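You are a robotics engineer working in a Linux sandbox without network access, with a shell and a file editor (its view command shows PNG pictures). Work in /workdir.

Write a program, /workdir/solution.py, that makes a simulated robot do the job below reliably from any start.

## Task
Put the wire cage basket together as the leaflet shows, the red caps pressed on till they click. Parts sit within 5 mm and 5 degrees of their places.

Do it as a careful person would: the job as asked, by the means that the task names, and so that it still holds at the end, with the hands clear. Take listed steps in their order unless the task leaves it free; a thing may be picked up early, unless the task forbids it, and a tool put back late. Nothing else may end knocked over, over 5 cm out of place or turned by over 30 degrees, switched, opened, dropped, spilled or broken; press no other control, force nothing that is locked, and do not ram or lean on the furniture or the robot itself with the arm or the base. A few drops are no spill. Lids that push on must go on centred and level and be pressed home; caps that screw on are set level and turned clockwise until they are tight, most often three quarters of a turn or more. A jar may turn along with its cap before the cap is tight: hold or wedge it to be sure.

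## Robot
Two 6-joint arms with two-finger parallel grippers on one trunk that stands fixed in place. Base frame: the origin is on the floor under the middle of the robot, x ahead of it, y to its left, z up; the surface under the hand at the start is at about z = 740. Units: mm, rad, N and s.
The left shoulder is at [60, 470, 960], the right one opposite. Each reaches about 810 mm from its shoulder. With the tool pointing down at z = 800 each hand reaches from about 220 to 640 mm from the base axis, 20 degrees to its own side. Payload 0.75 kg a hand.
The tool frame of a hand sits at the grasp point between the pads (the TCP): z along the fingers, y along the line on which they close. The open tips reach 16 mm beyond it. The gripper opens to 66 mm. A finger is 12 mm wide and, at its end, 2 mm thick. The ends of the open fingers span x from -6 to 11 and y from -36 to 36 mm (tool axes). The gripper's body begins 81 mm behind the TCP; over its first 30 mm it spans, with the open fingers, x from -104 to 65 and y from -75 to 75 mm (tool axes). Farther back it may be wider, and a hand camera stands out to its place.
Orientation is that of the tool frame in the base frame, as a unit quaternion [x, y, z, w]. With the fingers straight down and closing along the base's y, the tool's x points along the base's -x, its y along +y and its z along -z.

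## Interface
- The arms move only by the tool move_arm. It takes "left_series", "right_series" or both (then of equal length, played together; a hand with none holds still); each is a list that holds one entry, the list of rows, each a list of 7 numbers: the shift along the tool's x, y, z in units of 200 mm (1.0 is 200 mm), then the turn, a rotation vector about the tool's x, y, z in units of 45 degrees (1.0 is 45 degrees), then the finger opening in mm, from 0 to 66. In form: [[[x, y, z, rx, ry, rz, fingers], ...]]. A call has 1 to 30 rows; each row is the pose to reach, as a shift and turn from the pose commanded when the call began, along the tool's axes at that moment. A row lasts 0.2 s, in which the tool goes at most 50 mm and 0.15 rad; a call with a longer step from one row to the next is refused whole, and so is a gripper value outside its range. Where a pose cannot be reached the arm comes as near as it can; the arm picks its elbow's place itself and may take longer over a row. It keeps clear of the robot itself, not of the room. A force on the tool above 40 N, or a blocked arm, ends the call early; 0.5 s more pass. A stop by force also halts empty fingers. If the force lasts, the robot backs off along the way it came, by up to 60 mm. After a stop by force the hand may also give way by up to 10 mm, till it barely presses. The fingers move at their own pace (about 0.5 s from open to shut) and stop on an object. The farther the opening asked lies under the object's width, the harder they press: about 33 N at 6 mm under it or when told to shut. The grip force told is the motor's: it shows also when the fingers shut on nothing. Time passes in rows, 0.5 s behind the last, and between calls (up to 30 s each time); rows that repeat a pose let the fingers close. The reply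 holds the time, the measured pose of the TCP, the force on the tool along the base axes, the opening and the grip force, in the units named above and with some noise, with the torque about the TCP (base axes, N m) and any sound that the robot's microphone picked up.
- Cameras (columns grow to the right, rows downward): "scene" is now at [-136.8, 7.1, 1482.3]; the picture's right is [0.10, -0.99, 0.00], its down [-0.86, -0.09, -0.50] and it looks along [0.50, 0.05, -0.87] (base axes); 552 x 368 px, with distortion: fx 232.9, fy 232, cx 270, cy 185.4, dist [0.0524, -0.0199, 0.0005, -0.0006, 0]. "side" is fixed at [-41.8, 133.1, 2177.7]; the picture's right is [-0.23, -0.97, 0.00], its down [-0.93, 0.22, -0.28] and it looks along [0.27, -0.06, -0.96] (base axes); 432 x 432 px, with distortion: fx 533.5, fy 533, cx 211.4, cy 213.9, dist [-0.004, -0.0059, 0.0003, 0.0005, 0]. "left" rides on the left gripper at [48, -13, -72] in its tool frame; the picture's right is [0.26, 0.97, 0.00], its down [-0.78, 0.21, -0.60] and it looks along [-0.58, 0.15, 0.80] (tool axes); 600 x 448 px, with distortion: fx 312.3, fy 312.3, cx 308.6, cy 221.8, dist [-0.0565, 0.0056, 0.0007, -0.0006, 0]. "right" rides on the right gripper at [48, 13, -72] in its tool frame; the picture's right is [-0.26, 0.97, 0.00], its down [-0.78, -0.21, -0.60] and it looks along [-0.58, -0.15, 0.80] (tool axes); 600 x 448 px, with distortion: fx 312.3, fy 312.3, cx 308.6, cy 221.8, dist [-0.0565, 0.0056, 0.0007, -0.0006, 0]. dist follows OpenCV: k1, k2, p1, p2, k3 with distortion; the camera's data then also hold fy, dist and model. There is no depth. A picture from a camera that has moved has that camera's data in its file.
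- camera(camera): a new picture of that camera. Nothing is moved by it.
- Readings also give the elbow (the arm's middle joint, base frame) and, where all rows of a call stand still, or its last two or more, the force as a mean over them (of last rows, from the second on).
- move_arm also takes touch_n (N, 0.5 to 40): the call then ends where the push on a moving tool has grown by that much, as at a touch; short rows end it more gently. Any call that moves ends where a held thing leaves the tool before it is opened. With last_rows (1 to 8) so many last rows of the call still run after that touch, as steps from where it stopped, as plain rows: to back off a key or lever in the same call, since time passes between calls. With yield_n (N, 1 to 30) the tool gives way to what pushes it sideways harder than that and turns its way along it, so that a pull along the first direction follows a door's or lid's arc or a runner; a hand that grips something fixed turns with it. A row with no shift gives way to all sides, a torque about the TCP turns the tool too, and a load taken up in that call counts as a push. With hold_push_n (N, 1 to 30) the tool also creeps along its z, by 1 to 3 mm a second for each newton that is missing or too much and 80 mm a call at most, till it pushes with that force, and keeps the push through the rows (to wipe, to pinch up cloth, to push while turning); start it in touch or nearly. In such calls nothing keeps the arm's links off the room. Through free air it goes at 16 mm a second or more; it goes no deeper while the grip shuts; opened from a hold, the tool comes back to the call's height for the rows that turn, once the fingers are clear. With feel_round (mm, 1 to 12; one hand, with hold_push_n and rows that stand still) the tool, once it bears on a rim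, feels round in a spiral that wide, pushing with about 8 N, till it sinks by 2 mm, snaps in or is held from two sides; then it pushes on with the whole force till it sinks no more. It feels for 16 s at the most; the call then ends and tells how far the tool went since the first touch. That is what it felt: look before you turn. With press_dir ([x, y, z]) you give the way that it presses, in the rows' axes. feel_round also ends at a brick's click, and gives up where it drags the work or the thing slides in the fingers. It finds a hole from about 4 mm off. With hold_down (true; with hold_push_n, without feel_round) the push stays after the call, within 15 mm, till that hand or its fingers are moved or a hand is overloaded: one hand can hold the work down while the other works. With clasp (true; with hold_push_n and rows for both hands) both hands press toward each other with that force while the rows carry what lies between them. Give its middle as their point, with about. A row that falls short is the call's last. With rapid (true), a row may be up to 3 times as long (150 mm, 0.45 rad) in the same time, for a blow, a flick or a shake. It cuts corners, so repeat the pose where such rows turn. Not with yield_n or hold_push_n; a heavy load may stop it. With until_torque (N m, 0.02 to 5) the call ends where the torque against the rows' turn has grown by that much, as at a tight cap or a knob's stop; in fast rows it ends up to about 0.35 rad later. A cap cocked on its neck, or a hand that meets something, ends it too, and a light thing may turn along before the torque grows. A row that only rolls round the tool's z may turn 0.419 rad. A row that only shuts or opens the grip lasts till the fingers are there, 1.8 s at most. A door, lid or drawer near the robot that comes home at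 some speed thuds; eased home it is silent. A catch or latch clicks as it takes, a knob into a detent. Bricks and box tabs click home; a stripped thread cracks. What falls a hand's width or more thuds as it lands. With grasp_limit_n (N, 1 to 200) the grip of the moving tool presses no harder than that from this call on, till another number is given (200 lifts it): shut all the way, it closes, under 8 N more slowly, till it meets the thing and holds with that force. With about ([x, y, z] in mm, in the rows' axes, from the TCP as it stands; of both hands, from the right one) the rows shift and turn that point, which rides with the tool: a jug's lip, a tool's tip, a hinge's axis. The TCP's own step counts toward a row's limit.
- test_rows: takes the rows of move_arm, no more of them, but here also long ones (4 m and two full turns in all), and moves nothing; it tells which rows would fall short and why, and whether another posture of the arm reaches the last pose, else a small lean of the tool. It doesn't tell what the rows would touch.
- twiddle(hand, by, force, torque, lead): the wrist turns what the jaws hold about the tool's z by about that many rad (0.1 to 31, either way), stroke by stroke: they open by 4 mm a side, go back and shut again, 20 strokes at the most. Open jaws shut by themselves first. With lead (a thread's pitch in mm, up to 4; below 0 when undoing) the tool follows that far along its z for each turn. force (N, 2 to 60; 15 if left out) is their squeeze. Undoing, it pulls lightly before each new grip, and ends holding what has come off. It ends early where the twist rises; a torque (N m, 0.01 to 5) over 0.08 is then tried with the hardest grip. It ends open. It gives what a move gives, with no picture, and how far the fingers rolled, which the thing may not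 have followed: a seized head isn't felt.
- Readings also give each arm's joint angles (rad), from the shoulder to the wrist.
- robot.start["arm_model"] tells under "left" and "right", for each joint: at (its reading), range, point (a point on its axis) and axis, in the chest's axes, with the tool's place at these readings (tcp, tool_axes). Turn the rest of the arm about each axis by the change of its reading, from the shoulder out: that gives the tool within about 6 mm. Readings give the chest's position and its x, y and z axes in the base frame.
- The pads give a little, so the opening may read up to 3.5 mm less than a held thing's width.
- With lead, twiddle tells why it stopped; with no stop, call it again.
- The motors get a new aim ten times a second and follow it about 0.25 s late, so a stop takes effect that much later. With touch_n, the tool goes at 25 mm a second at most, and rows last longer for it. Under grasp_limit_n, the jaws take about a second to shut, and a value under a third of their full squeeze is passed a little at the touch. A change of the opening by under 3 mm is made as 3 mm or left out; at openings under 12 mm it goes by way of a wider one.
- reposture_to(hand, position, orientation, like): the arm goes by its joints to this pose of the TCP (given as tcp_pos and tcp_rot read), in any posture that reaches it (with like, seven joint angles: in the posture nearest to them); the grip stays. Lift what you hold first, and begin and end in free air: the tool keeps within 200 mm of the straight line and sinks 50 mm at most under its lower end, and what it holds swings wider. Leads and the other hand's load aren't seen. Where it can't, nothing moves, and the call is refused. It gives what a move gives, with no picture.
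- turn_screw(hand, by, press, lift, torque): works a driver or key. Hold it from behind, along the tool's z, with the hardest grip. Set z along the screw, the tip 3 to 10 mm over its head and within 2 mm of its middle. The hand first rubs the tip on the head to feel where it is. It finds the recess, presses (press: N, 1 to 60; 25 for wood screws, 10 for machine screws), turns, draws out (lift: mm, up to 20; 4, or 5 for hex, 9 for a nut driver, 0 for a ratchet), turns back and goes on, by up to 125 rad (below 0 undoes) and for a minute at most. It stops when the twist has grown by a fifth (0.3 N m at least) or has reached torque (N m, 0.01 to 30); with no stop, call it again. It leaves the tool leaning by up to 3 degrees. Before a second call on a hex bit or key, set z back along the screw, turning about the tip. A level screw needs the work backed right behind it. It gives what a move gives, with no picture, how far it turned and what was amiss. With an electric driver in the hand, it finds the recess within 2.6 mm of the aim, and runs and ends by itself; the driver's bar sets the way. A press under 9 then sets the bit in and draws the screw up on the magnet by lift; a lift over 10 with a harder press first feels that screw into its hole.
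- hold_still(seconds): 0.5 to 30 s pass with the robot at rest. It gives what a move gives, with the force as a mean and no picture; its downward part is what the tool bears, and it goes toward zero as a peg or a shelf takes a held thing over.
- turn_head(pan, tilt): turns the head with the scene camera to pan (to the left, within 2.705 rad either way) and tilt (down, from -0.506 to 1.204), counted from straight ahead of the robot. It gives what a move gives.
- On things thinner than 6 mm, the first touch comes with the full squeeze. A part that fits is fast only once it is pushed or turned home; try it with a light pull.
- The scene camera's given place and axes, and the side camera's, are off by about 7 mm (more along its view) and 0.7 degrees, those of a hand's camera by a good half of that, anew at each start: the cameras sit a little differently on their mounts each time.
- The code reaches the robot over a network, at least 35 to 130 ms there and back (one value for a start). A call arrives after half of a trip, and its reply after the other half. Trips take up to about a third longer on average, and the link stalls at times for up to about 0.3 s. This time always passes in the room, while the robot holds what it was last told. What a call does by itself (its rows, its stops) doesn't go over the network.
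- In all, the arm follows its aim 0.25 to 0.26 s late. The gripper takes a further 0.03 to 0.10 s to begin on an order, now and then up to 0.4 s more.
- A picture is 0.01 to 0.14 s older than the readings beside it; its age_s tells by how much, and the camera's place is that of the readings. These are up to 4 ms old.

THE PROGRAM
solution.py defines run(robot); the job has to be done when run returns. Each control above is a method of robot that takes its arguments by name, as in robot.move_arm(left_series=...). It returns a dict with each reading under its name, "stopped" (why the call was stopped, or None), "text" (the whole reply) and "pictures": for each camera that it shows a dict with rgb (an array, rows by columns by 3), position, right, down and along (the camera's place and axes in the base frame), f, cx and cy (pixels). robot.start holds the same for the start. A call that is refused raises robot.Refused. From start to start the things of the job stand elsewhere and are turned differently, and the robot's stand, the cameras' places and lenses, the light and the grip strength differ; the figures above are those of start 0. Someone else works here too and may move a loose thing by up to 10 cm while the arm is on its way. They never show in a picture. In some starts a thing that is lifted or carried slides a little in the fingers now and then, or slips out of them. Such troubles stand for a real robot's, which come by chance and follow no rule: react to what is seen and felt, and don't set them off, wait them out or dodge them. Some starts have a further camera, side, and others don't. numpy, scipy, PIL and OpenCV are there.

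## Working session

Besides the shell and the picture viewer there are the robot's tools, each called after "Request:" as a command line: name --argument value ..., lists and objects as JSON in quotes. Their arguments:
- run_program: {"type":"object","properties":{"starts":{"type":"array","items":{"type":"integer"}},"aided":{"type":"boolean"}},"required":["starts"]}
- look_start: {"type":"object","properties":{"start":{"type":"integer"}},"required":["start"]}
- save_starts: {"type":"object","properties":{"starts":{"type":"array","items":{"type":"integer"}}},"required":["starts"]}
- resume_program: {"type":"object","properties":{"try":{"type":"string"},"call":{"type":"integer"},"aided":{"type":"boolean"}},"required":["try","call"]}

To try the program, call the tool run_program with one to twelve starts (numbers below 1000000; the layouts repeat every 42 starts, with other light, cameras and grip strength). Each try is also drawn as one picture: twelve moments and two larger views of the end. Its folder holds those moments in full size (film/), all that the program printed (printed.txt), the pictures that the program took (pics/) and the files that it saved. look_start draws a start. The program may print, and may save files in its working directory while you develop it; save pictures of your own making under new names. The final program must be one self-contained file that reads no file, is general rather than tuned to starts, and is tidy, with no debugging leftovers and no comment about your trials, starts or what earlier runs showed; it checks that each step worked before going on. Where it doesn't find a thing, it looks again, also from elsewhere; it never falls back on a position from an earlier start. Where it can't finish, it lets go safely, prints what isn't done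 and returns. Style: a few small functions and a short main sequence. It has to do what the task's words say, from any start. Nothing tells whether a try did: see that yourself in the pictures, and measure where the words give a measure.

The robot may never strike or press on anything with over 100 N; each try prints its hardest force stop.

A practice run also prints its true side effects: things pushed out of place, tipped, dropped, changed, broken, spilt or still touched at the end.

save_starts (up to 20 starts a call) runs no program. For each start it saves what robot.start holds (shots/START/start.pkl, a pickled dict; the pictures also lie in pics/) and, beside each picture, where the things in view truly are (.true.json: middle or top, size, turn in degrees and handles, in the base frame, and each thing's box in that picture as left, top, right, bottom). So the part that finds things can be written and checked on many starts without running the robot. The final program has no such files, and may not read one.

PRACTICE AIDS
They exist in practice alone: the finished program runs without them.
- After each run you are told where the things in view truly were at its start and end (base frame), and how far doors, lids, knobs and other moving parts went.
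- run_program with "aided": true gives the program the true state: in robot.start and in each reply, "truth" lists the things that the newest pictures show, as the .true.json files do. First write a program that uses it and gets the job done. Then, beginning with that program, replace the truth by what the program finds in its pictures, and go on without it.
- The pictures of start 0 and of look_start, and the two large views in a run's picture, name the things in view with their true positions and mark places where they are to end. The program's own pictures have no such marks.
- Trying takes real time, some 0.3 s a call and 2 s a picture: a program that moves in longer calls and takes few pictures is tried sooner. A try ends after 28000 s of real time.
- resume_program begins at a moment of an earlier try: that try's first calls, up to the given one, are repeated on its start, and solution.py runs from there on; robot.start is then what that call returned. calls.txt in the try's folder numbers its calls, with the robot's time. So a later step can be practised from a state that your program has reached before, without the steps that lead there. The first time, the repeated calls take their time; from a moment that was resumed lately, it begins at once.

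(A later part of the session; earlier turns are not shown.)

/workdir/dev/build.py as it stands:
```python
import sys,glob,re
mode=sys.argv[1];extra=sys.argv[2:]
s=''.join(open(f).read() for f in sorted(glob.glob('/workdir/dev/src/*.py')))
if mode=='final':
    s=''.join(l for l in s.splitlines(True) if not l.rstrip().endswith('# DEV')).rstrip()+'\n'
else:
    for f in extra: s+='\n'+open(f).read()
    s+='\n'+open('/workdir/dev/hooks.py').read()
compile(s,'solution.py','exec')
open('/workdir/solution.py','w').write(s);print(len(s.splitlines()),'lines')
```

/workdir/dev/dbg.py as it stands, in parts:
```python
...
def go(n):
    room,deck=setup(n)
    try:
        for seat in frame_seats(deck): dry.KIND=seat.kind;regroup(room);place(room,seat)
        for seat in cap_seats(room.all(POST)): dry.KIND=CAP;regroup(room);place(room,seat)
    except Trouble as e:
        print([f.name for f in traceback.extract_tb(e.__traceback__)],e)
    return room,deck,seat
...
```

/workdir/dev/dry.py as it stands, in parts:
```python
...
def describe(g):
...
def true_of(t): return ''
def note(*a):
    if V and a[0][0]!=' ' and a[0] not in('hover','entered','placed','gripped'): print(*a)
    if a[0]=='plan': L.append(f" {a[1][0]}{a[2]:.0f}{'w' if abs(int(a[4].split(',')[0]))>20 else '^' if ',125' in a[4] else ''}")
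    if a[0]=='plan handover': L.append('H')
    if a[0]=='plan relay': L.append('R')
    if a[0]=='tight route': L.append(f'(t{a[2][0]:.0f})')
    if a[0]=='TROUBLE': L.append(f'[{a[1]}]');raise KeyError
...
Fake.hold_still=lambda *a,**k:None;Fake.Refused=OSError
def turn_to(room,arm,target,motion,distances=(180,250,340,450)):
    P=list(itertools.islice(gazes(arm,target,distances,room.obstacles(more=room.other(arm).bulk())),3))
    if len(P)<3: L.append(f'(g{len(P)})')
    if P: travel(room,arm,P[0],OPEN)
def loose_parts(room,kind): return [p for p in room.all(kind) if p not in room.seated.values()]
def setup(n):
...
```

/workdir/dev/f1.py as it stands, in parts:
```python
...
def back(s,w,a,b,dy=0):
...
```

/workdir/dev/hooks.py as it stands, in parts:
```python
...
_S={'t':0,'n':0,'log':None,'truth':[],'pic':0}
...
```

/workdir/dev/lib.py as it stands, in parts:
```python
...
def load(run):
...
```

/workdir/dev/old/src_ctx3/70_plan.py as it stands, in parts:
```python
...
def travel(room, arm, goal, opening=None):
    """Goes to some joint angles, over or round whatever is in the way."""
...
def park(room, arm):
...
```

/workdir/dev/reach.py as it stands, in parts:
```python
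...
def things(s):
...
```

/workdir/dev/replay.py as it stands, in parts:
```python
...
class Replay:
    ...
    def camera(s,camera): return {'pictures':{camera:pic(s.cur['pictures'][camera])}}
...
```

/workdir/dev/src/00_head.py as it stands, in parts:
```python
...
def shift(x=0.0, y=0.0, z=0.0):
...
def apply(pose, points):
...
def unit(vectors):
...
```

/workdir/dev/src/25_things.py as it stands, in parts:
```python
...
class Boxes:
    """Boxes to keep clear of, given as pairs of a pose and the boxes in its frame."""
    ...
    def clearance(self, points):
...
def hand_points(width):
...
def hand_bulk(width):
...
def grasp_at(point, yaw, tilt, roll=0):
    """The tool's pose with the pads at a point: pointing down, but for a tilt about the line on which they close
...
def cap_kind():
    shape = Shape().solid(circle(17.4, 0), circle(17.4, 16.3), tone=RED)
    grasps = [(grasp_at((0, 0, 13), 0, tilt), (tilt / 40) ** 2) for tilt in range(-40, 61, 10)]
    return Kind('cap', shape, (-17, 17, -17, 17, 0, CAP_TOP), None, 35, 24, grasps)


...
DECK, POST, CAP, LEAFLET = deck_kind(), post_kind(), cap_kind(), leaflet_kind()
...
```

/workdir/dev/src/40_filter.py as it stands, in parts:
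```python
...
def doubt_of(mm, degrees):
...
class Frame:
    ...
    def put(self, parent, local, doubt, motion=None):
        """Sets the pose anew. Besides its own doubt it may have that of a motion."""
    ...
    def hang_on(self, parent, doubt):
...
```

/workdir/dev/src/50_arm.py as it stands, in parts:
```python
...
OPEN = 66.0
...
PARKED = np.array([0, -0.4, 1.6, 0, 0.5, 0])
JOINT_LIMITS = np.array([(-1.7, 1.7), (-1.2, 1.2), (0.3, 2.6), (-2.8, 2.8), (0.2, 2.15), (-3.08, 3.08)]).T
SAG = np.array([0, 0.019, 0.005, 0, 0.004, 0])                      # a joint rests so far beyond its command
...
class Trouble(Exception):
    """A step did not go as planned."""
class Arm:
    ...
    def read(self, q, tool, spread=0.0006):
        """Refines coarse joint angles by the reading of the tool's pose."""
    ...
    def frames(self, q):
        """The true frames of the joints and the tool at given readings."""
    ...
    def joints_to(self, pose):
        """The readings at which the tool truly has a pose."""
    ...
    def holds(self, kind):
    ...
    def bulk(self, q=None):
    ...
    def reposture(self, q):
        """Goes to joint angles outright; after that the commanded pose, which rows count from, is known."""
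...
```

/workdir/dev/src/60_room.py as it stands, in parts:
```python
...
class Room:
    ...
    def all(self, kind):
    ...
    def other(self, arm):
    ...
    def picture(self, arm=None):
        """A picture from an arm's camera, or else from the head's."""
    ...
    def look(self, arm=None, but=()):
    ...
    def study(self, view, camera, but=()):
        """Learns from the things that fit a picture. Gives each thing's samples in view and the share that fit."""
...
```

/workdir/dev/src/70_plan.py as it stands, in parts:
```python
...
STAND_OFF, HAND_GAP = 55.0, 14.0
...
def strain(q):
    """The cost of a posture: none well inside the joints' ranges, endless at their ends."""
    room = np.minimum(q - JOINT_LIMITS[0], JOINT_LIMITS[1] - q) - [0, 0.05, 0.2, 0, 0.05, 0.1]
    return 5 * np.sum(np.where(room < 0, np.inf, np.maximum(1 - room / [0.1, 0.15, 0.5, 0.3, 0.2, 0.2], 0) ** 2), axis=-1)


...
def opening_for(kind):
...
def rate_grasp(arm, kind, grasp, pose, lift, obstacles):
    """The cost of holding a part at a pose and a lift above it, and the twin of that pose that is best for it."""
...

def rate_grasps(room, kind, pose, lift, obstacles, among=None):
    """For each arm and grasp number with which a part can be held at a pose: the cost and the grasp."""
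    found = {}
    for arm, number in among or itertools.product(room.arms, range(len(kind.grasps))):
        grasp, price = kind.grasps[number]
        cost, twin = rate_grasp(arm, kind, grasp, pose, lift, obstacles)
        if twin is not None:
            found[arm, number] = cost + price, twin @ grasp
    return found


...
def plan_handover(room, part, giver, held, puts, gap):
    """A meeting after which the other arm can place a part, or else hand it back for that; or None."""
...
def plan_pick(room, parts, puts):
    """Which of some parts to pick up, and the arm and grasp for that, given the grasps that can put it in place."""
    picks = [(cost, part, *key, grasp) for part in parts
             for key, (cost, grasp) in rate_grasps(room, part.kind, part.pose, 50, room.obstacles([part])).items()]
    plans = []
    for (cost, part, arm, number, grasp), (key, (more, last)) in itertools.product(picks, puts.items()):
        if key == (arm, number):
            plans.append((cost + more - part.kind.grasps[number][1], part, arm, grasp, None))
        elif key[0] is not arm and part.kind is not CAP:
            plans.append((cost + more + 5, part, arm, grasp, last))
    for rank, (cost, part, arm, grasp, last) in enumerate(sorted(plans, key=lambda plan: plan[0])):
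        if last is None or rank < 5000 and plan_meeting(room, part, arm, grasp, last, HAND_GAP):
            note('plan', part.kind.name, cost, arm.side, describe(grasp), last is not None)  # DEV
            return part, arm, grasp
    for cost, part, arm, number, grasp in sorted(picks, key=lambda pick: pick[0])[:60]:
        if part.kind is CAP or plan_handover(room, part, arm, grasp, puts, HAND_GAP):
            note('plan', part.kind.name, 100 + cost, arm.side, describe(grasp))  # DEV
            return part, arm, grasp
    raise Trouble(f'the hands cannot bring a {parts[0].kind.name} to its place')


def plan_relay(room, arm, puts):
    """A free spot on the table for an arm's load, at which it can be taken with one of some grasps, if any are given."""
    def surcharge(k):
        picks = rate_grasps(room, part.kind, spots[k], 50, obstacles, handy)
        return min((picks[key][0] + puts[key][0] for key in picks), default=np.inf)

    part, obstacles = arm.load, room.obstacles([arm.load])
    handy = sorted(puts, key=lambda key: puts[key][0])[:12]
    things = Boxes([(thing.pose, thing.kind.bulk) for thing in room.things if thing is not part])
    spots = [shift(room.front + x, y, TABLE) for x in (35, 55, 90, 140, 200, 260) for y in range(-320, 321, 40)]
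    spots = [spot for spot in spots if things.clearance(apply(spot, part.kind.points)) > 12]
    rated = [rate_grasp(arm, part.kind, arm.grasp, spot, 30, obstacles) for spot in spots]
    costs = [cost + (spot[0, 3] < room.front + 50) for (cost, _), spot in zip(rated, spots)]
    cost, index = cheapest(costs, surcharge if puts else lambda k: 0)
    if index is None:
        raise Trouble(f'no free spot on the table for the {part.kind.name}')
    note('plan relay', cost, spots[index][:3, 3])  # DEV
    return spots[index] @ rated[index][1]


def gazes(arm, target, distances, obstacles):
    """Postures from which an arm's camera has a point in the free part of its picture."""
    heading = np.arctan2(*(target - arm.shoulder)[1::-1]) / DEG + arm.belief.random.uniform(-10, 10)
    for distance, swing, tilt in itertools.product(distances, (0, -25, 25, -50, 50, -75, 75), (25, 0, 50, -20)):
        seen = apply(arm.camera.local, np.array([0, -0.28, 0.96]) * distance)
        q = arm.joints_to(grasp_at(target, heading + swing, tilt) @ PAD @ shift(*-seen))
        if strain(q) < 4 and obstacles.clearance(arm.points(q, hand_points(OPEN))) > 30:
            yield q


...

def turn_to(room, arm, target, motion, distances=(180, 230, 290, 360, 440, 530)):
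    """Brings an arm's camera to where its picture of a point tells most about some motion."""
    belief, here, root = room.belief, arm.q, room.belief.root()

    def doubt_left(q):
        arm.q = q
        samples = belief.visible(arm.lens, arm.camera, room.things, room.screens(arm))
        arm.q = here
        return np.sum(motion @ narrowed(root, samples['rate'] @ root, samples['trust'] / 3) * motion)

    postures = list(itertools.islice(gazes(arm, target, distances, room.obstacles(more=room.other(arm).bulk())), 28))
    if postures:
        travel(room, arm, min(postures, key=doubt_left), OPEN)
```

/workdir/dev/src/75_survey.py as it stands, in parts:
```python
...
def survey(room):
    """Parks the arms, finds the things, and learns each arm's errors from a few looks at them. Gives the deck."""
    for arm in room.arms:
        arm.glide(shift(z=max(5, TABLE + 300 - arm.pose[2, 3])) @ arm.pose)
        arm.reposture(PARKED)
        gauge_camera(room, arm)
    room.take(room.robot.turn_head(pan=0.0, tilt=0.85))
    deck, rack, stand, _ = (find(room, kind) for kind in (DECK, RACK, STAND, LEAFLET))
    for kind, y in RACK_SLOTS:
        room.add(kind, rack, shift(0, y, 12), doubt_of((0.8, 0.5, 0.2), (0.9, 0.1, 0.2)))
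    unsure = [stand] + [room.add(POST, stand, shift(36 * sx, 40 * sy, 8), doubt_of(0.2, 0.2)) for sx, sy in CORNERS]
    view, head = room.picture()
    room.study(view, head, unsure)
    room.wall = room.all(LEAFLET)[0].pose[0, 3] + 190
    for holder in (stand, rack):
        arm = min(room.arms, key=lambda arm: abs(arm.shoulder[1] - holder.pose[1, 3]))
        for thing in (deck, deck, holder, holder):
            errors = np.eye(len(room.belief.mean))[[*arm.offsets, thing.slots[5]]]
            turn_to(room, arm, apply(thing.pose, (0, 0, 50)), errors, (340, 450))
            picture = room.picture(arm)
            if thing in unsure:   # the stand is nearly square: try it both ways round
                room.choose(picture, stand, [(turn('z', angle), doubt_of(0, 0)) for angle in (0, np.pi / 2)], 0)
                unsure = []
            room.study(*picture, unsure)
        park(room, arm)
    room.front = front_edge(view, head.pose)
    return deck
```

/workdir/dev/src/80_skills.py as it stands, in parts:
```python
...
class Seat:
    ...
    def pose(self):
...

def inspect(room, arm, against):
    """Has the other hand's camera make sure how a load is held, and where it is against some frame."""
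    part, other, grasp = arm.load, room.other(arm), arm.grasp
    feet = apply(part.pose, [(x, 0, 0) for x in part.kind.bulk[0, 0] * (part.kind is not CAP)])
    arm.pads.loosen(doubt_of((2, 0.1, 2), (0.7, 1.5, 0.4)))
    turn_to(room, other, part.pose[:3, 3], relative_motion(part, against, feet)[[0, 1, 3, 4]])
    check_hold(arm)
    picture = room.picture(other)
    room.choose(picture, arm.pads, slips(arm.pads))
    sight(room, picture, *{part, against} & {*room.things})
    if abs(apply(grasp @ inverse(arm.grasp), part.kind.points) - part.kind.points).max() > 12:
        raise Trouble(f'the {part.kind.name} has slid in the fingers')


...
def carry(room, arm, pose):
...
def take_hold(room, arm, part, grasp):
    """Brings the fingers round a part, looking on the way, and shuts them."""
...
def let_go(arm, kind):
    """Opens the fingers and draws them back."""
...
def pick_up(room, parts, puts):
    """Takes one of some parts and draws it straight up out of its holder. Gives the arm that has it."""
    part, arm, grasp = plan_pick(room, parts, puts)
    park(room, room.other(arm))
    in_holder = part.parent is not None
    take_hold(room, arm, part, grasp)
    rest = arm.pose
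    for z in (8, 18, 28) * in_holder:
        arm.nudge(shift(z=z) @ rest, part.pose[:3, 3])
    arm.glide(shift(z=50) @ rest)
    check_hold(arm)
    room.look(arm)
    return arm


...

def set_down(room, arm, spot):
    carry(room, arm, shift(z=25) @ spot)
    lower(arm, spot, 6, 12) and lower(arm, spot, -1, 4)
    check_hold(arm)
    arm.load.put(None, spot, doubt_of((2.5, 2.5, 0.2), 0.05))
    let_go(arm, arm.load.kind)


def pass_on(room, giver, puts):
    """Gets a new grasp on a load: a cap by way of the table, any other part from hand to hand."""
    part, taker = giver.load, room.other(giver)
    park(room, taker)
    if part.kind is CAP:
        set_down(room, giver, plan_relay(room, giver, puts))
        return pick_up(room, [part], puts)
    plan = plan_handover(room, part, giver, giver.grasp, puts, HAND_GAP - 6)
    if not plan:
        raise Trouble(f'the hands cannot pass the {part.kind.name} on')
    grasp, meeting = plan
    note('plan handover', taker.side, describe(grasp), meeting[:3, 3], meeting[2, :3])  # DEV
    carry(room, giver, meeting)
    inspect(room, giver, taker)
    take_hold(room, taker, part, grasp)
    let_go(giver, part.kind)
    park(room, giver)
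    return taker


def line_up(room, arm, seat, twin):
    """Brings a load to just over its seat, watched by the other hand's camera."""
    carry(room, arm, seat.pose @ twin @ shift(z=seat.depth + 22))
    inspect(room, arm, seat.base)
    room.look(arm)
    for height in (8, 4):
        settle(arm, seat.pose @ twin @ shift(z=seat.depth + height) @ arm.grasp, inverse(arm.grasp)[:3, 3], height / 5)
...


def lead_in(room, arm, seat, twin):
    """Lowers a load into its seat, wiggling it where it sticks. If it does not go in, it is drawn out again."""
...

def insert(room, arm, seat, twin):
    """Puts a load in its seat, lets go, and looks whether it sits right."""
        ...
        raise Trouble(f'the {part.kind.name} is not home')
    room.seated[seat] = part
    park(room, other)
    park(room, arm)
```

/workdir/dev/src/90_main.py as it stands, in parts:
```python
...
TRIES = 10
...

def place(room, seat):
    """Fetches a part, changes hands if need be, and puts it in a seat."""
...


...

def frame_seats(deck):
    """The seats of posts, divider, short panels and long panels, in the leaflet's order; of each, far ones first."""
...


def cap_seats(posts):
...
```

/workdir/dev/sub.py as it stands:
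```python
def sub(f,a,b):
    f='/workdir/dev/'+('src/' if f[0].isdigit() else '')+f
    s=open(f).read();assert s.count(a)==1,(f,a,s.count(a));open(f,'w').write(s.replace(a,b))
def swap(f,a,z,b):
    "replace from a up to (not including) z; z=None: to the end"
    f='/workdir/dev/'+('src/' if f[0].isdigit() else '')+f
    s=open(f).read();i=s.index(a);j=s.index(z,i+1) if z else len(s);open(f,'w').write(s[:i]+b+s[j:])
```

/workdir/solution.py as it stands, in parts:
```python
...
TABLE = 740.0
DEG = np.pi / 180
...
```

```bash
cd /workdir/dev; export OMP_NUM_THREADS=1 OPENBLAS_NUM_THREADS=1; python3 - <<'EOF'
from sub import *
sub('50_arm.py','(0.3, 2.6), (-2.8, 2.8), (0.2, 2.15), (-3.08, 3.08)','(0.3, 2.85), (-2.8, 2.8), (0.2, 2.15), (-3.0, 3.0)')
sub('70_plan.py','[0, 0.05, 0.2, 0, 0.05, 0.1]','[0, 0.04, 0.2, 0, 0.05, 0.04]')
sub('70_plan.py','''    postures = list(itertools.islice(gazes(arm, target, distances, room.obstacles(more=room.other(arm).bulk())), 28))
''','''    other = room.other(arm)
    leeway = [shift(z=-down) @ other.pose @ shift(z=-back) for down in (0, drop) for back in (0, STAND_OFF)]
    obstacles = room.obstacles(more=[bulk for tool in leeway for bulk in other.bulk(other.joints_to(tool))])
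    postures = list(itertools.islice(gazes(arm, target, distances, obstacles), 28))
''')
sub('70_plan.py','''motion, distances=(180, 230, 290, 360, 440, 530)):
    """Brings an arm's camera to where its picture of a point tells most about some motion."""''','''motion, drop=0.0, distances=(180, 230, 290, 360, 440, 530)):
    """Brings an arm's camera to where its picture of a point tells most about some motion.
    It leaves room for the other hand to go down by a drop, and to draw back."""''')
sub('75_survey.py','errors, (340, 450))','errors, distances=(340, 450))')
sub('80_skills.py','def inspect(room, arm, against):','def inspect(room, arm, against, drop=0.0):')
sub('80_skills.py','[[0, 1, 3, 4]])','[[0, 1, 3, 4]], drop)')
sub('80_skills.py','inspect(room, arm, seat.base)','inspect(room, arm, seat.base, seat.depth + 22)')
EOF
cat > ex10.py <<'EOF'
def snap(room,arm):
    name=arm.side if arm else 'scene'
    view,cam=room.picture(arm);room.study(view,cam)
    return dict(call=_S['n'],name=name,eye=cam.pose,frames=[a.frames(a.q) for a in room.arms],widths=[a.width for a in room.arms])
def collect(room,part):
    target=part.pose[:3,3]*[1,1,0]+[0,0,TABLE+30];shots=[snap(room,None)]
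    for arm in room.arms:
        P=list(gazes(arm,target,(330,430,530),room.obstacles()))[:40]
        for k in range(3):
            if P:
                eyes=[(arm.frames(q)[-1]@arm.camera.local)[:3,3] for q in P]
                q=P[int(np.argmax([min(np.linalg.norm(unit(e-target)-unit(s['eye'][:3,3]-target)) for s in shots)+0.7*unit(e-target)[2]-np.linalg.norm(e-target)/700 for e in eyes]))]
                travel(room,arm,q,OPEN);shots.append(snap(room,arm))
        park(room,arm)
    pickle.dump(dict(shots=shots,kind=part.kind.name,last=part.pose,things=[(t.kind.name,t.pose) for t in room.things],front=room.front),open(f"lost{_S['n']}.pkl",'wb'))
def find_lost(room):
    collect(room,room.lost);raise KeyError('lost')
EOF
python3 build.py dev ex10.py; (timeout 560 python3 dry.py 3 6 21 > /tmp/d0.txt 2>&1 &  timeout 560 python3 dbg.py 6 10 > /tmp/d1.txt 2>&1; wait); echo; cat /tmp/d0.txt /tmp/d1.txt
```

```text
1588 lines

Traceback (most recent call last):
  File "/workdir/dev/dry.py", line 38, in <module>
    for seat in frame_seats(deck): KIND=seat.kind;fill(room,seat)
                                                  ~~~~^^^^^^^^^^^
  File "/workdir/dev/src/90_main.py", line 56, in fill
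    place(room, seat)
    ~~~~~^^^^^^^^^^^^
  File "/workdir/dev/src/90_main.py", line 46, in place
    arm = pass_on(room, arm, puts)
  File "/workdir/dev/src/80_skills.py", line 149, in pass_on
    inspect(room, giver, taker)
    ~~~~~~~^^^^^^^^^^^^^^^^^^^^
  File "/workdir/dev/src/80_skills.py", line 44, in inspect
    turn_to(room, other, part.pose[:3, 3], relative_motion(part, against, feet)[[0, 1, 3, 4]], drop)
    ~~~~~~~^^^^^^^^^^^^^^^^^^^^^^^^^^^^^^^^^^^^^^^^^^^^^^^^^^^^^^^^^^^^^^^^^^^^^^^^^^^^^^^^^^^^^^^^^
  File "/workdir/dev/dry.py", line 23, in turn_to
    P=list(itertools.islice(gazes(arm,target,distances,room.obstacles(more=room.other(arm).bulk())),3))
  File "/workdir/dev/src/70_plan.py", line 143, in gazes
    for distance, swing, tilt in itertools.product(distances, (0, -25, 25, -50, 50, -75, 75), (25, 0, 50, -20)):
                                 ~~~~~~~~~~~~~~~~~^^^^^^^^^^^^^^^^^^^^^^^^^^^^^^^^^^^^^^^^^^^^^^^^^^^^^^^^^^^^^
TypeError: 'float' object is not iterable
Traceback (most recent call last):
  File "/workdir/dev/dbg.py", line 13, in <module>
    room,deck,seat=go(n)
                   ~~^^^
  File "/workdir/dev/dbg.py", line 6, in go
    for seat in frame_seats(deck): dry.KIND=seat.kind;regroup(room);place(room,seat)
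                                                                    ~~~~~^^^^^^^^^^^
  File "/workdir/dev/src/90_main.py", line 45, in place
    return insert(room, arm, seat, twin)
  File "/workdir/dev/src/80_skills.py", line 198, in insert
    line_up(room, arm, seat, twin)
    ~~~~~~~^^^^^^^^^^^^^^^^^^^^^^^
  File "/workdir/dev/src/80_skills.py", line 159, in line_up
    inspect(room, arm, seat.base, seat.depth + 22)
    ~~~~~~~^^^^^^^^^^^^^^^^^^^^^^^^^^^^^^^^^^^^^^^
  File "/workdir/dev/src/80_skills.py", line 44, in inspect
    turn_to(room, other, part.pose[:3, 3], relative_motion(part, against, feet)[[0, 1, 3, 4]], drop)
    ~~~~~~~^^^^^^^^^^^^^^^^^^^^^^^^^^^^^^^^^^^^^^^^^^^^^^^^^^^^^^^^^^^^^^^^^^^^^^^^^^^^^^^^^^^^^^^^^
  File "/workdir/dev/dry.py", line 23, in turn_to
    P=list(itertools.islice(gazes(arm,target,distances,room.obstacles(more=room.other(arm).bulk())),3))
  File "/workdir/dev/src/70_plan.py", line 143, in gazes
    for distance, swing, tilt in itertools.product(distances, (0, -25, 25, -50, 50, -75, 75), (25, 0, 50, -20)):
                                 ~~~~~~~~~~~~~~~~~^^^^^^^^^^^^^^^^^^^^^^^^^^^^^^^^^^^^^^^^^^^^^^^^^^^^^^^^^^^^^
TypeError: 'float' object is not iterable
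```

```bash
cd /workdir/dev; export OMP_NUM_THREADS=1 OPENBLAS_NUM_THREADS=1; python3 - <<'EOF'
from sub import *
swap('dry.py','def turn_to','def loose_parts','')
sub('70_plan.py','''    if postures:
''','''    if len(postures) < 3: note('few gazes', len(postures))  # DEV
    if postures:
''')
sub('dry.py',"    if a[0]=='plan relay'","    if a[0]=='few gazes': L.append(f'(g{a[1]})')\n    if a[0]=='plan relay'")
EOF
python3 build.py dev ex10.py; (timeout 560 python3 dry.py 3 30 21 > /tmp/d0.txt 2>&1 &  timeout 560 python3 dbg.py 6 10 > /tmp/d1.txt 2>&1; wait); echo; tail -5 /tmp/d0.txt; tail -6 /tmp/d1.txt
```

```text
1589 lines

3  p8H p0(t5) p0 p0(t6)(t5) d1 s0 s8wH l3w l1 c4 c6 c3 c8 | 667s cpu31
30  p4^ p8^H p1 p8^H d0 s9w s0 l3w l1 c4 c102R c2 c5 c4 | 700s cpu26
21  p0 p8H p0(t5) p0 d0 s6 s0 l3w l1 c102[no free spot on the table for the cap]KeyError() | 496s cpu20
['go', 'place', 'pick_up', 'plan_pick'] the hands cannot bring a cap to its place
6 254.0 [('deck', array([452.,  75., 740.]), 18), ('cap', array([547., 198., 897.]), 168), ('cap', array([303., 119., 897.]), -147), ('cap', array([601.,  31., 897.]), -27), ('cap', array([ 601., -106.,  740.]), -91), ('post stand', array([ 544., -206.,  740.]), -93)]
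[(array([ 0. , -0.4,  1.6,  0. ,  0.5,  0. ]), array([ 476.2,  470. , 1342.6]), None), (array([ 0. , -0.4,  1.6,  0. ,  0.5,  0. ]), array([ 476.2, -470. , 1342.5]), None)] [357.5 -48.2 897. ]
['go', 'place', 'pick_up', 'plan_pick'] the hands cannot bring a cap to its place
10 367.0 [('deck', array([594., -53., 740.]), -83), ('cap', array([666.,  85., 897.]), -8), ('cap', array([491.,  63., 897.]), 52), ('cap', array([ 697., -169.,  897.]), -68), ('cap', array([ 758., -324.,  740.]), 95), ('post stand', array([ 638., -339.,  740.]), -101)]
[(array([ 0. , -0.4,  1.6,  0. ,  0.5,  0. ]), array([ 476.2,  470. , 1342.6]), None), (array([ 0. , -0.4,  1.6,  0. ,  0.5,  0. ]), array([ 476.2, -470. , 1342.7]), None)] [ 522.3 -190.8  897. ]
```

```bash
cd /workdir/dev; export OMP_NUM_THREADS=1 OPENBLAS_NUM_THREADS=1; python3 - <<'EOF'
from sub import *
sub('50_arm.py','(-1.2, 1.2)','(-1.2, 1.21)')
sub('70_plan.py','[0, 0.04, 0.2, 0, 0.05, 0.04]','[0, 0.01, 0.2, 0, 0.05, 0.04]')
sub('70_plan.py','[0.1, 0.15, 0.5,','[0.1, 0.19, 0.5,')
sub('25_things.py','(tilt / 40) ** 2) for tilt in range(-40, 61, 10)]','(tilt / 50) ** 2) for tilt in range(-175, 181, 5)]')
swap('70_plan.py','def plan_relay','def gazes','''def plan_relay(room, arm, seats, puts):
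    """One of some seats, and its twin, at which an arm can leave its load for a better grasp."""
    obstacles, plans = room.obstacles([arm.load]), []
    for seat in seats:
        cost, twin = rate_grasp(arm, seat.kind, arm.grasp, seat.pose, seat.depth + 8, obstacles)
        picks = {} if twin is None else rate_grasps(room, seat.kind, seat.pose, 50, obstacles, puts)
        plans += [(cost + picks[key][0] + puts[key][0], seat, twin) for key in picks]
    return min(plans, key=lambda plan: plan[0])[1:] if plans else None


''')
swap('80_skills.py','def set_down','def line_up','''def pass_on(room, giver, puts):
    """Passes a load from hand to hand."""
    part, taker = giver.load, room.other(giver)
    plan = plan_handover(room, part, giver, giver.grasp, puts, HAND_GAP - 6)
    if not plan:
        raise Trouble(f'the hands cannot pass the {part.kind.name} on')
    grasp, meeting = plan
    note('plan handover', taker.side, describe(grasp), meeting[:3, 3], meeting[2, :3])  # DEV
    carry(room, giver, meeting)
    inspect(room, giver, taker)
    take_hold(room, taker, part, grasp)
    let_go(giver, part.kind)


''')
sub('80_skills.py','''def insert(room, arm, seat, twin):''','''def leave_on(room, arm, seat, twin):
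    """Leaves a load lying loose on a seat."""
    note('plan relay', seat.pose[:3, 3])  # DEV
    line_up(room, arm, seat, twin)
    lead_in(room, arm, seat, twin)
    arm.load.put(seat.base, seat.local, doubt_of(1, 1))
    let_go(arm, seat.kind)


def insert(room, arm, seat, twin):''')
sub('80_skills.py','''    room.seated[seat] = part
    park(room, other)
    park(room, arm)
''','''    room.seated[seat] = part
''')
sub('80_skills.py',''' Gives the arm that has it."""
    part, arm, grasp = plan_pick(room, parts, puts)
    park(room, room.other(arm))
''','''"""
    part, arm, grasp = plan_pick(room, parts, puts)
''')
sub('80_skills.py','''    room.look(arm)
    return arm
''','''    room.look(arm)
''')
swap('90_main.py','TRIES','def loose_parts','''TRIES = 16


def regroup(room):
    """Notes what the hands still hold, and takes the empty ones out of the way."""
    for arm in room.arms:
        if arm.load and not arm.holds(arm.load.kind):
            note('DROP', arm.load.kind.name, arm.load.pose[:3, 3], true_of(arm.load))  # DEV
            arm.load.hang_on(None, doubt_of(0, 0))
            room.things.remove(arm.load)
            room.lost, arm.load = arm.load, None
    for arm in sorted(room.arms, key=lambda arm: room.belief.random.normal(-arm.width, 15)):
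        if not arm.load:
            park(room, arm)
        if not arm.in_step:
            arm.reposture(arm.aim)


''')
swap('90_main.py','def place','def frame_seats','''def advance(room, seat):
    """Takes the next step toward filling a seat: fetches a part, gets a better grasp on it, or puts it in."""
    arm = next((arm for arm in room.arms if arm.load), None)
    parts = [arm.load] if arm else loose_parts(room, seat.kind)
    obstacles = room.obstacles(parts * (len(parts) == 1))
    puts = rate_grasps(room, seat.kind, seat.pose, seat.depth + 14, obstacles)
    if not arm:
        return pick_up(room, parts, puts)
    twin = rate_grasp(arm, seat.kind, arm.grasp, seat.pose, seat.depth + 8, obstacles)[1]
    if twin is not None:
        return insert(room, arm, seat, twin)
    bare = [post for post in room.all(POST) if not any(cap.parent is post for cap in room.all(CAP))]
    if seat.kind is CAP and (relay := plan_relay(room, arm, cap_seats(bare), puts)):
        return leave_on(room, arm, *relay)
    pass_on(room, arm, puts)


def fill(room, seat):
    """Gets a part into a seat, taking stock after each step and after any trouble."""
    reason = 'the hands cannot get a fit grasp'
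    for _ in range(TRIES):
        try:
            regroup(room)
            if seat in room.seated:
                return
            advance(room, seat)
        except (Trouble, room.robot.Refused) as trouble:
            note('TROUBLE', trouble)  # DEV
            reason = trouble
    raise Trouble(reason)


''')
s=open('dbg.py').read().replace('regroup(room);place(room,seat)','fill(room,seat)').replace('except Trouble','except KeyError');open('dbg.py','w').write(s)
sub('dry.py','return [p for p in room.all(kind) if p not in room.seated.values()]','P=[p for p in room.all(kind) if p not in room.seated.values()];return [p for p in P if kind is CAP and p.parent] or P')
EOF
python3 build.py dev ex10.py; (timeout 560 python3 dry.py 21 30 38 12 14 > /tmp/d0.txt 2>&1 &  timeout 560 python3 dry.py 6 10 32 35 37 > /tmp/d1.txt 2>&1; wait); echo; tail -5 /tmp/d0.txt; tail -6 /tmp/d1.txt
```

```text
1572 lines

21  p0 p8H p0(t5) p0 d0 s6 s0 l3w l1 c102R c1 c4 c4 c3 | 714s cpu32
30  p3 p8^H p1 p8^H d0 s9w s0 l3w l1 c4 c102H c4 c4 | 705s cpu34
38  p8H p1 p0 p0 d2 s0 s8wH l5w l1 c4 c4 c4 c10 | 665s cpu34
12  p8^H p0 p0 p0 d1 s0 s8wH l4w l1 c4 c8 c2 c4 | 676s cpu36
14  p6^ p8^H p0 p7H d2 s11wH s1 l6w l3w c4 c102H c5 c5 | 697s cpu33
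6  p2 p8H p0 p0 d0 s2 s0 l3w l1 c102R c1 c4 c6 c9 | 695s cpu32
10  p0 p12H p1 p2 d5w s8wH s5 l12wH l3w c4 c4 c4 c10 | 692s cpu29
32  p0 p8^H p0(t6) p0 d0 s8w s0 l2w l1 c5 c4 c3[the hands cannot bring a cap to its place]KeyError() | 615s cpu33
35  p0 p8H p0(t6) p1 d2 s8wH s0 l5w l1 c102R c2 c4 c4 c3 | 724s cpu39
37  p0 p8H p0(t5) p0 d1 s5wH s0 l1 l1 c102R c1 c4 c4 c2 | 711s cpu38
```

```bash
cd /workdir/dev; export OMP_NUM_THREADS=1 OPENBLAS_NUM_THREADS=1; cp -r src old/src_relay; python3 - <<'EOF'
from sub import *
swap('70_plan.py','def plan_relay','def gazes','')
swap('80_skills.py','def leave_on','def insert','')
swap('90_main.py','    bare = [','    pass_on','')
sub('70_plan.py','elif key[0] is not arm and part.kind is not CAP:','elif key[0] is not arm:')
sub('70_plan.py','if part.kind is CAP or plan_handover','if plan_handover')
EOF
(timeout 560 python3 dry.py -v 21 30 14 6 35 37 2>&1 | grep -A1 "plan cap.*True\|plan cap 10\|cpu" | grep -v "^--\|post" > /tmp/d0.txt  &  timeout 560 python3 dbg.py 32 > /tmp/d1.txt 2>&1; wait); echo; tail -35 /tmp/d0.txt; tail -6 /tmp/d1.txt
```

```text
21  p0 p8H p0(t5) p0 d0 s6 s0 l3w l1[the hands cannot bring a cap to its place]KeyError() | 487s cpu76
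30  p3 p8^H p1 p8^H d0 s9w s0 l3w l1 c4[the hands cannot bring a cap to its place]KeyError() | 552s cpu66
14  p6^ p8^H p0 p7H d2 s11wH s1 l6w l3w c4[the hands cannot bring a cap to its place]KeyError() | 557s cpu62
6  p2 p8H p0 p0 d0 s2 s0 l3w l1[the hands cannot bring a cap to its place]KeyError() | 478s cpu63
35  p0 p8H p0(t6) p1 d2 s8wH s0 l5w l1[the hands cannot bring a cap to its place]KeyError() | 509s cpu70
37  p0 p8H p0(t5) p0 d1 s5wH s0 l1 l1[the hands cannot bring a cap to its place]KeyError() | 490s cpu72
['go', 'fill', 'note'] 
32 211.0 [('deck', array([419.,  27., 740.]), 92), ('cap', array([502., 158., 897.]), 62), ('cap', array([511., -98., 897.]), 122), ('cap', array([ 665., -149.,  740.]), -119), ('cap', array([327., 152., 897.]), -133), ('post stand', array([ 479., -240.,  740.]), -66)]
[(array([ 0. , -0.4,  1.6,  0. ,  0.5,  0. ]), array([ 476.2,  470. , 1342.6]), None), (array([ 0. , -0.4,  1.6,  0. ,  0.5,  0. ]), array([ 476.2, -470. , 1342.6]), None)] [ 335.5 -104.   897. ]
```

```bash
cd /workdir/dev; export OMP_NUM_THREADS=1 OPENBLAS_NUM_THREADS=1; python3 - <<'EOF'
from dry import *
def ap(kind,g,o):
    b=Boxes([(g,hand_bulk(kind.width+10))]);return min(b.clearance(apply(o@shift(z=-k),hand_points(w))) for k,w in ((0,opening_for(kind)),(55,OPEN)))
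T=(20,30,40,50,60,70,80,90);print(T)
for t1 in (0,20,30,40,50,140,160,180):
    print(t1,['%d@%d'%max((ap(CAP,grasp_at((0,0,13),0,t1),grasp_at((0,0,13),y,t2)),y) for y in range(0,181,15)) for t2 in T])
EOF
```

```text
(20, 30, 40, 50, 60, 70, 80, 90)
0 ['-22@120', '-29@150', '-29@180', '-17@105', '-5@0', '-2@45', '1@90', '5@90']
20 ['-19@120', '-19@90', '-15@120', '-12@75', '-9@90', '-3@105', '0@60', '5@75']
30 ['-19@120', '-15@135', '-16@180', '-16@180', '-8@90', '-3@165', '-1@120', '0@60']
40 ['-16@120', '-15@120', '-13@135', '-15@180', '-2@165', '-1@165', '-2@165', '-1@105']
50 ['-11@105', '-13@105', '-13@105', '-2@165', '-1@165', '-1@165', '-3@165', '-2@135']
140 ['8@90', '6@90', '5@75', '4@75', '3@75', '1@75', '0@60', '-1@105']
160 ['13@90', '11@90', '8@90', '7@90', '6@75', '7@75', '5@75', '2@75']
180 ['13@90', '13@90', '12@90', '12@90', '11@90', '9@90', '9@90', '6@90']
```

```bash
cd /workdir/dev; export OMP_NUM_THREADS=1 OPENBLAS_NUM_THREADS=1; cp old/src_relay/* src/; python3 - <<'EOF'
import dry
from dry import *
for n in (30,14):
    room,deck=setup(n);z=doubt_of(.1,.1)
    for s in frame_seats(deck):
        p=[p for p in room.all(s.kind) if p.parent is not deck][0];p.put(deck,s.local,z)
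    f=lambda p:' '.join(f"{a.side[0]} {sorted((round(np.arccos(-v[1][2,2].clip(-1,1))/DEG)) for k,v in p.items() if k[0] is a and k[1]>=35)[::3]}" for a in room.arms)
    for s in cap_seats(room.all(POST)): print(s.pose[:3,3],f(rate_grasps(room,CAP,s.pose,22,room.obstacles())))
    for c in room.all(CAP): print('cap',c.pose[:3,3],f(rate_grasps(room,CAP,c.pose,50,room.obstacles([c]))))
EOF
python3 dry.py -v 30 | tail -9
```

```text
[619.8 223.5 897. ] l [15, 30, 45, 60, 75, 90] r []
[443.8 220.4 897. ] l [0, 15, 30, 45, 60, 75, 90, 105] r []
[624.2 -32.4 897. ] l [55, 70] r [40, 55, 70, 85]
[448.2 -35.5 897. ] l [20, 35, 50, 65, 80, 95] r [10, 25, 40, 55, 70, 85, 100, 115]
cap [ 408. -109.  740.] l [35, 50] r [0, 15, 30, 45]
cap [ 495. -310.  740.] l [] r [0, 15, 30, 45]
cap [ 376. -326.  740.] l [] r [0, 15, 30, 45]
cap [ 585. -108.  740.] l [] r [15, 30]
[670.2 187.4 897. ] l [30, 45, 60, 75, 90] r []
[494.4 178.2 897. ] l [0, 15, 30, 45, 60, 75, 90, 105] r []
[683.6 -68.2 897. ] l [] r [50, 65, 80]
[507.8 -77.4 897. ] l [40, 55, 70, 85] r [10, 25, 40, 55, 70, 85, 100, 115]
cap [ 691. -177.  740.] l [] r [35]
cap [ 419. -319.  740.] l [] r [0, 15, 30, 45]
cap [ 542. -422.  740.] l [] r [0, 15, 30, 45]
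cap [ 421. -104.  740.] l [30, 45] r [0, 15, 30, 45]
plan short panel 0.12641975308641976 left 0,109/16 False
plan long panel 2.8784 left -48,120/42 False
plan long panel 1.445487116258351 left -17,112/32 False
plan cap 3.8625394691164527 left 0,13/40 False
plan cap 102.00694465637207 right 0,13/0
plan handover left 0,13/100 [ 476.8  -65.6 1012.2] [0.5 0.  0.9]
plan cap 4.053628322672426 right 0,13/50 False
plan cap 3.543002128601074 right 0,13/25 False
30  p3 p8^H p1 p8^H d0 s9w s0 l3w l1 c4 c102H c4 c4 | 705s cpu33
```

```bash
cd /workdir/dev; export OMP_NUM_THREADS=1 OPENBLAS_NUM_THREADS=1; python3 - <<'EOF'
from sub import *
swap('70_plan.py','def plan_relay','def gazes','')
sub('70_plan.py','if part.kind is CAP or plan_handover','if plan_handover')
swap('90_main.py','def advance','def fill','''def relays(room, seat, puts, obstacles):
    """For a cap, the bare posts on which one hand can leave it for the other to bring it to its seat."""
    bare = set(room.all(POST)) - {cap.parent for cap in room.all(CAP)} - {seat.base} if seat.kind is CAP else []
    return [stop for stop in cap_seats(bare) if rate_grasps(room, CAP, stop.pose, 50, obstacles).keys() & puts]


def advance(room, seat):
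    """Takes the next step toward filling a seat: fetches a part, gets a better grasp on it, or puts it in."""
    arm = next((arm for arm in room.arms if arm.load), None)
    parts = [arm.load] if arm else loose_parts(room, seat.kind)
    obstacles = room.obstacles(parts * (len(parts) == 1))
    puts = rate_grasps(room, seat.kind, seat.pose, seat.depth + 14, obstacles)
    stops = relays(room, seat, puts, obstacles)
    for stop in stops:
        puts = {key: (cost + 30, grasp) for key, (cost, grasp) in rate_grasps(room, CAP, stop.pose, 30, obstacles).items()} | puts
    if not arm:
        return pick_up(room, parts, puts)
    for stop in [seat] + stops:
        twin = rate_grasp(arm, seat.kind, arm.grasp, stop.pose, seat.depth + 8, obstacles)[1]
        if twin is not None:
            return (insert if stop is seat else leave_on)(room, arm, stop, twin)
    pass_on(room, arm, puts)


''')
sub('70_plan.py','obstacles, among=None)','obstacles)')
sub('70_plan.py','in among or itertools','in itertools')
EOF
python3 build.py dev ex10.py; (timeout 560 python3 dry.py 21 30 > /tmp/d0.txt 2>&1 &  timeout 560 python3 dry.py 14 6 > /tmp/d1.txt 2>&1; wait); echo; tail -5 /tmp/d0.txt; tail -6 /tmp/d1.txt
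cat > s2.py <<'EOF'
import sys,glob,re
for f in sorted(glob.glob(f'/workdir/runs/{sys.argv[1]}*/log.txt')):
    o=[];L=open(f).read().splitlines()
    for k,l in enumerate(L):
        m=re.match(r'\[(\d+) (\d+)s\] (.*)',l)
        if not m:
            if re.match(r'[A-Za-z_.]+(Error|Trouble|Refused)|Trouble',l): o.append(' EXC '+l[:90])
            continue
        n,t,s=m.groups()
        if s.startswith('plan handover'): o.append('H')
        elif s.startswith('plan relay'): o.append('R')
        elif s.startswith('plan '): o.append(' '+s[5])
        elif s.startswith('placed'): o.append('.')
        elif s.startswith('wiggle'): o.append(f'~{n}')
        elif s.startswith('chose') and int(n)>40: o.append(f'({n}c{s.split()[1]}{s.split()[3][:2]})')
        elif s.startswith(('TROUBLE','DROP','REFUSED','few','LOST')): o.append(f'[{n} {s.replace("TROUBLE the ","")[:60]}]')
        elif s.startswith('!!') and 'snap' not in s and 'stopped' not in s and 'camera' not in s: o.append(f'<{n} {s[12:60]}>')
        elif s.startswith(('DONE','END')): o.append(f' {s[:4]}'+(f'{n} {t}s cpu{float(s.split()[-1]):.0f}' if s[0]=='E' else ''))
    print(f.split('/')[-2][4:],''.join(o))
EOF
```

```text
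1569 lines

21  p0 p8H p0(t5) p0 d0 s6 s0 l3w l1 c32R c1 c4 c4 c3 | 714s cpu43
30  p3 p8^H p1 p8^H d0 s9w s0 l3w l1 c4 c33R c1 c4 c4 | 714s cpu35
14  p6^ p8^H p0 p7H d2 s11wH s1 l6w l3w c4 c34R c2 c5 c5 | 712s cpu34
6  p2 p8H p0 p0 d0 s2 s0 l3w l1 c32R c1 c4 c6 c9 | 695s cpu41
```

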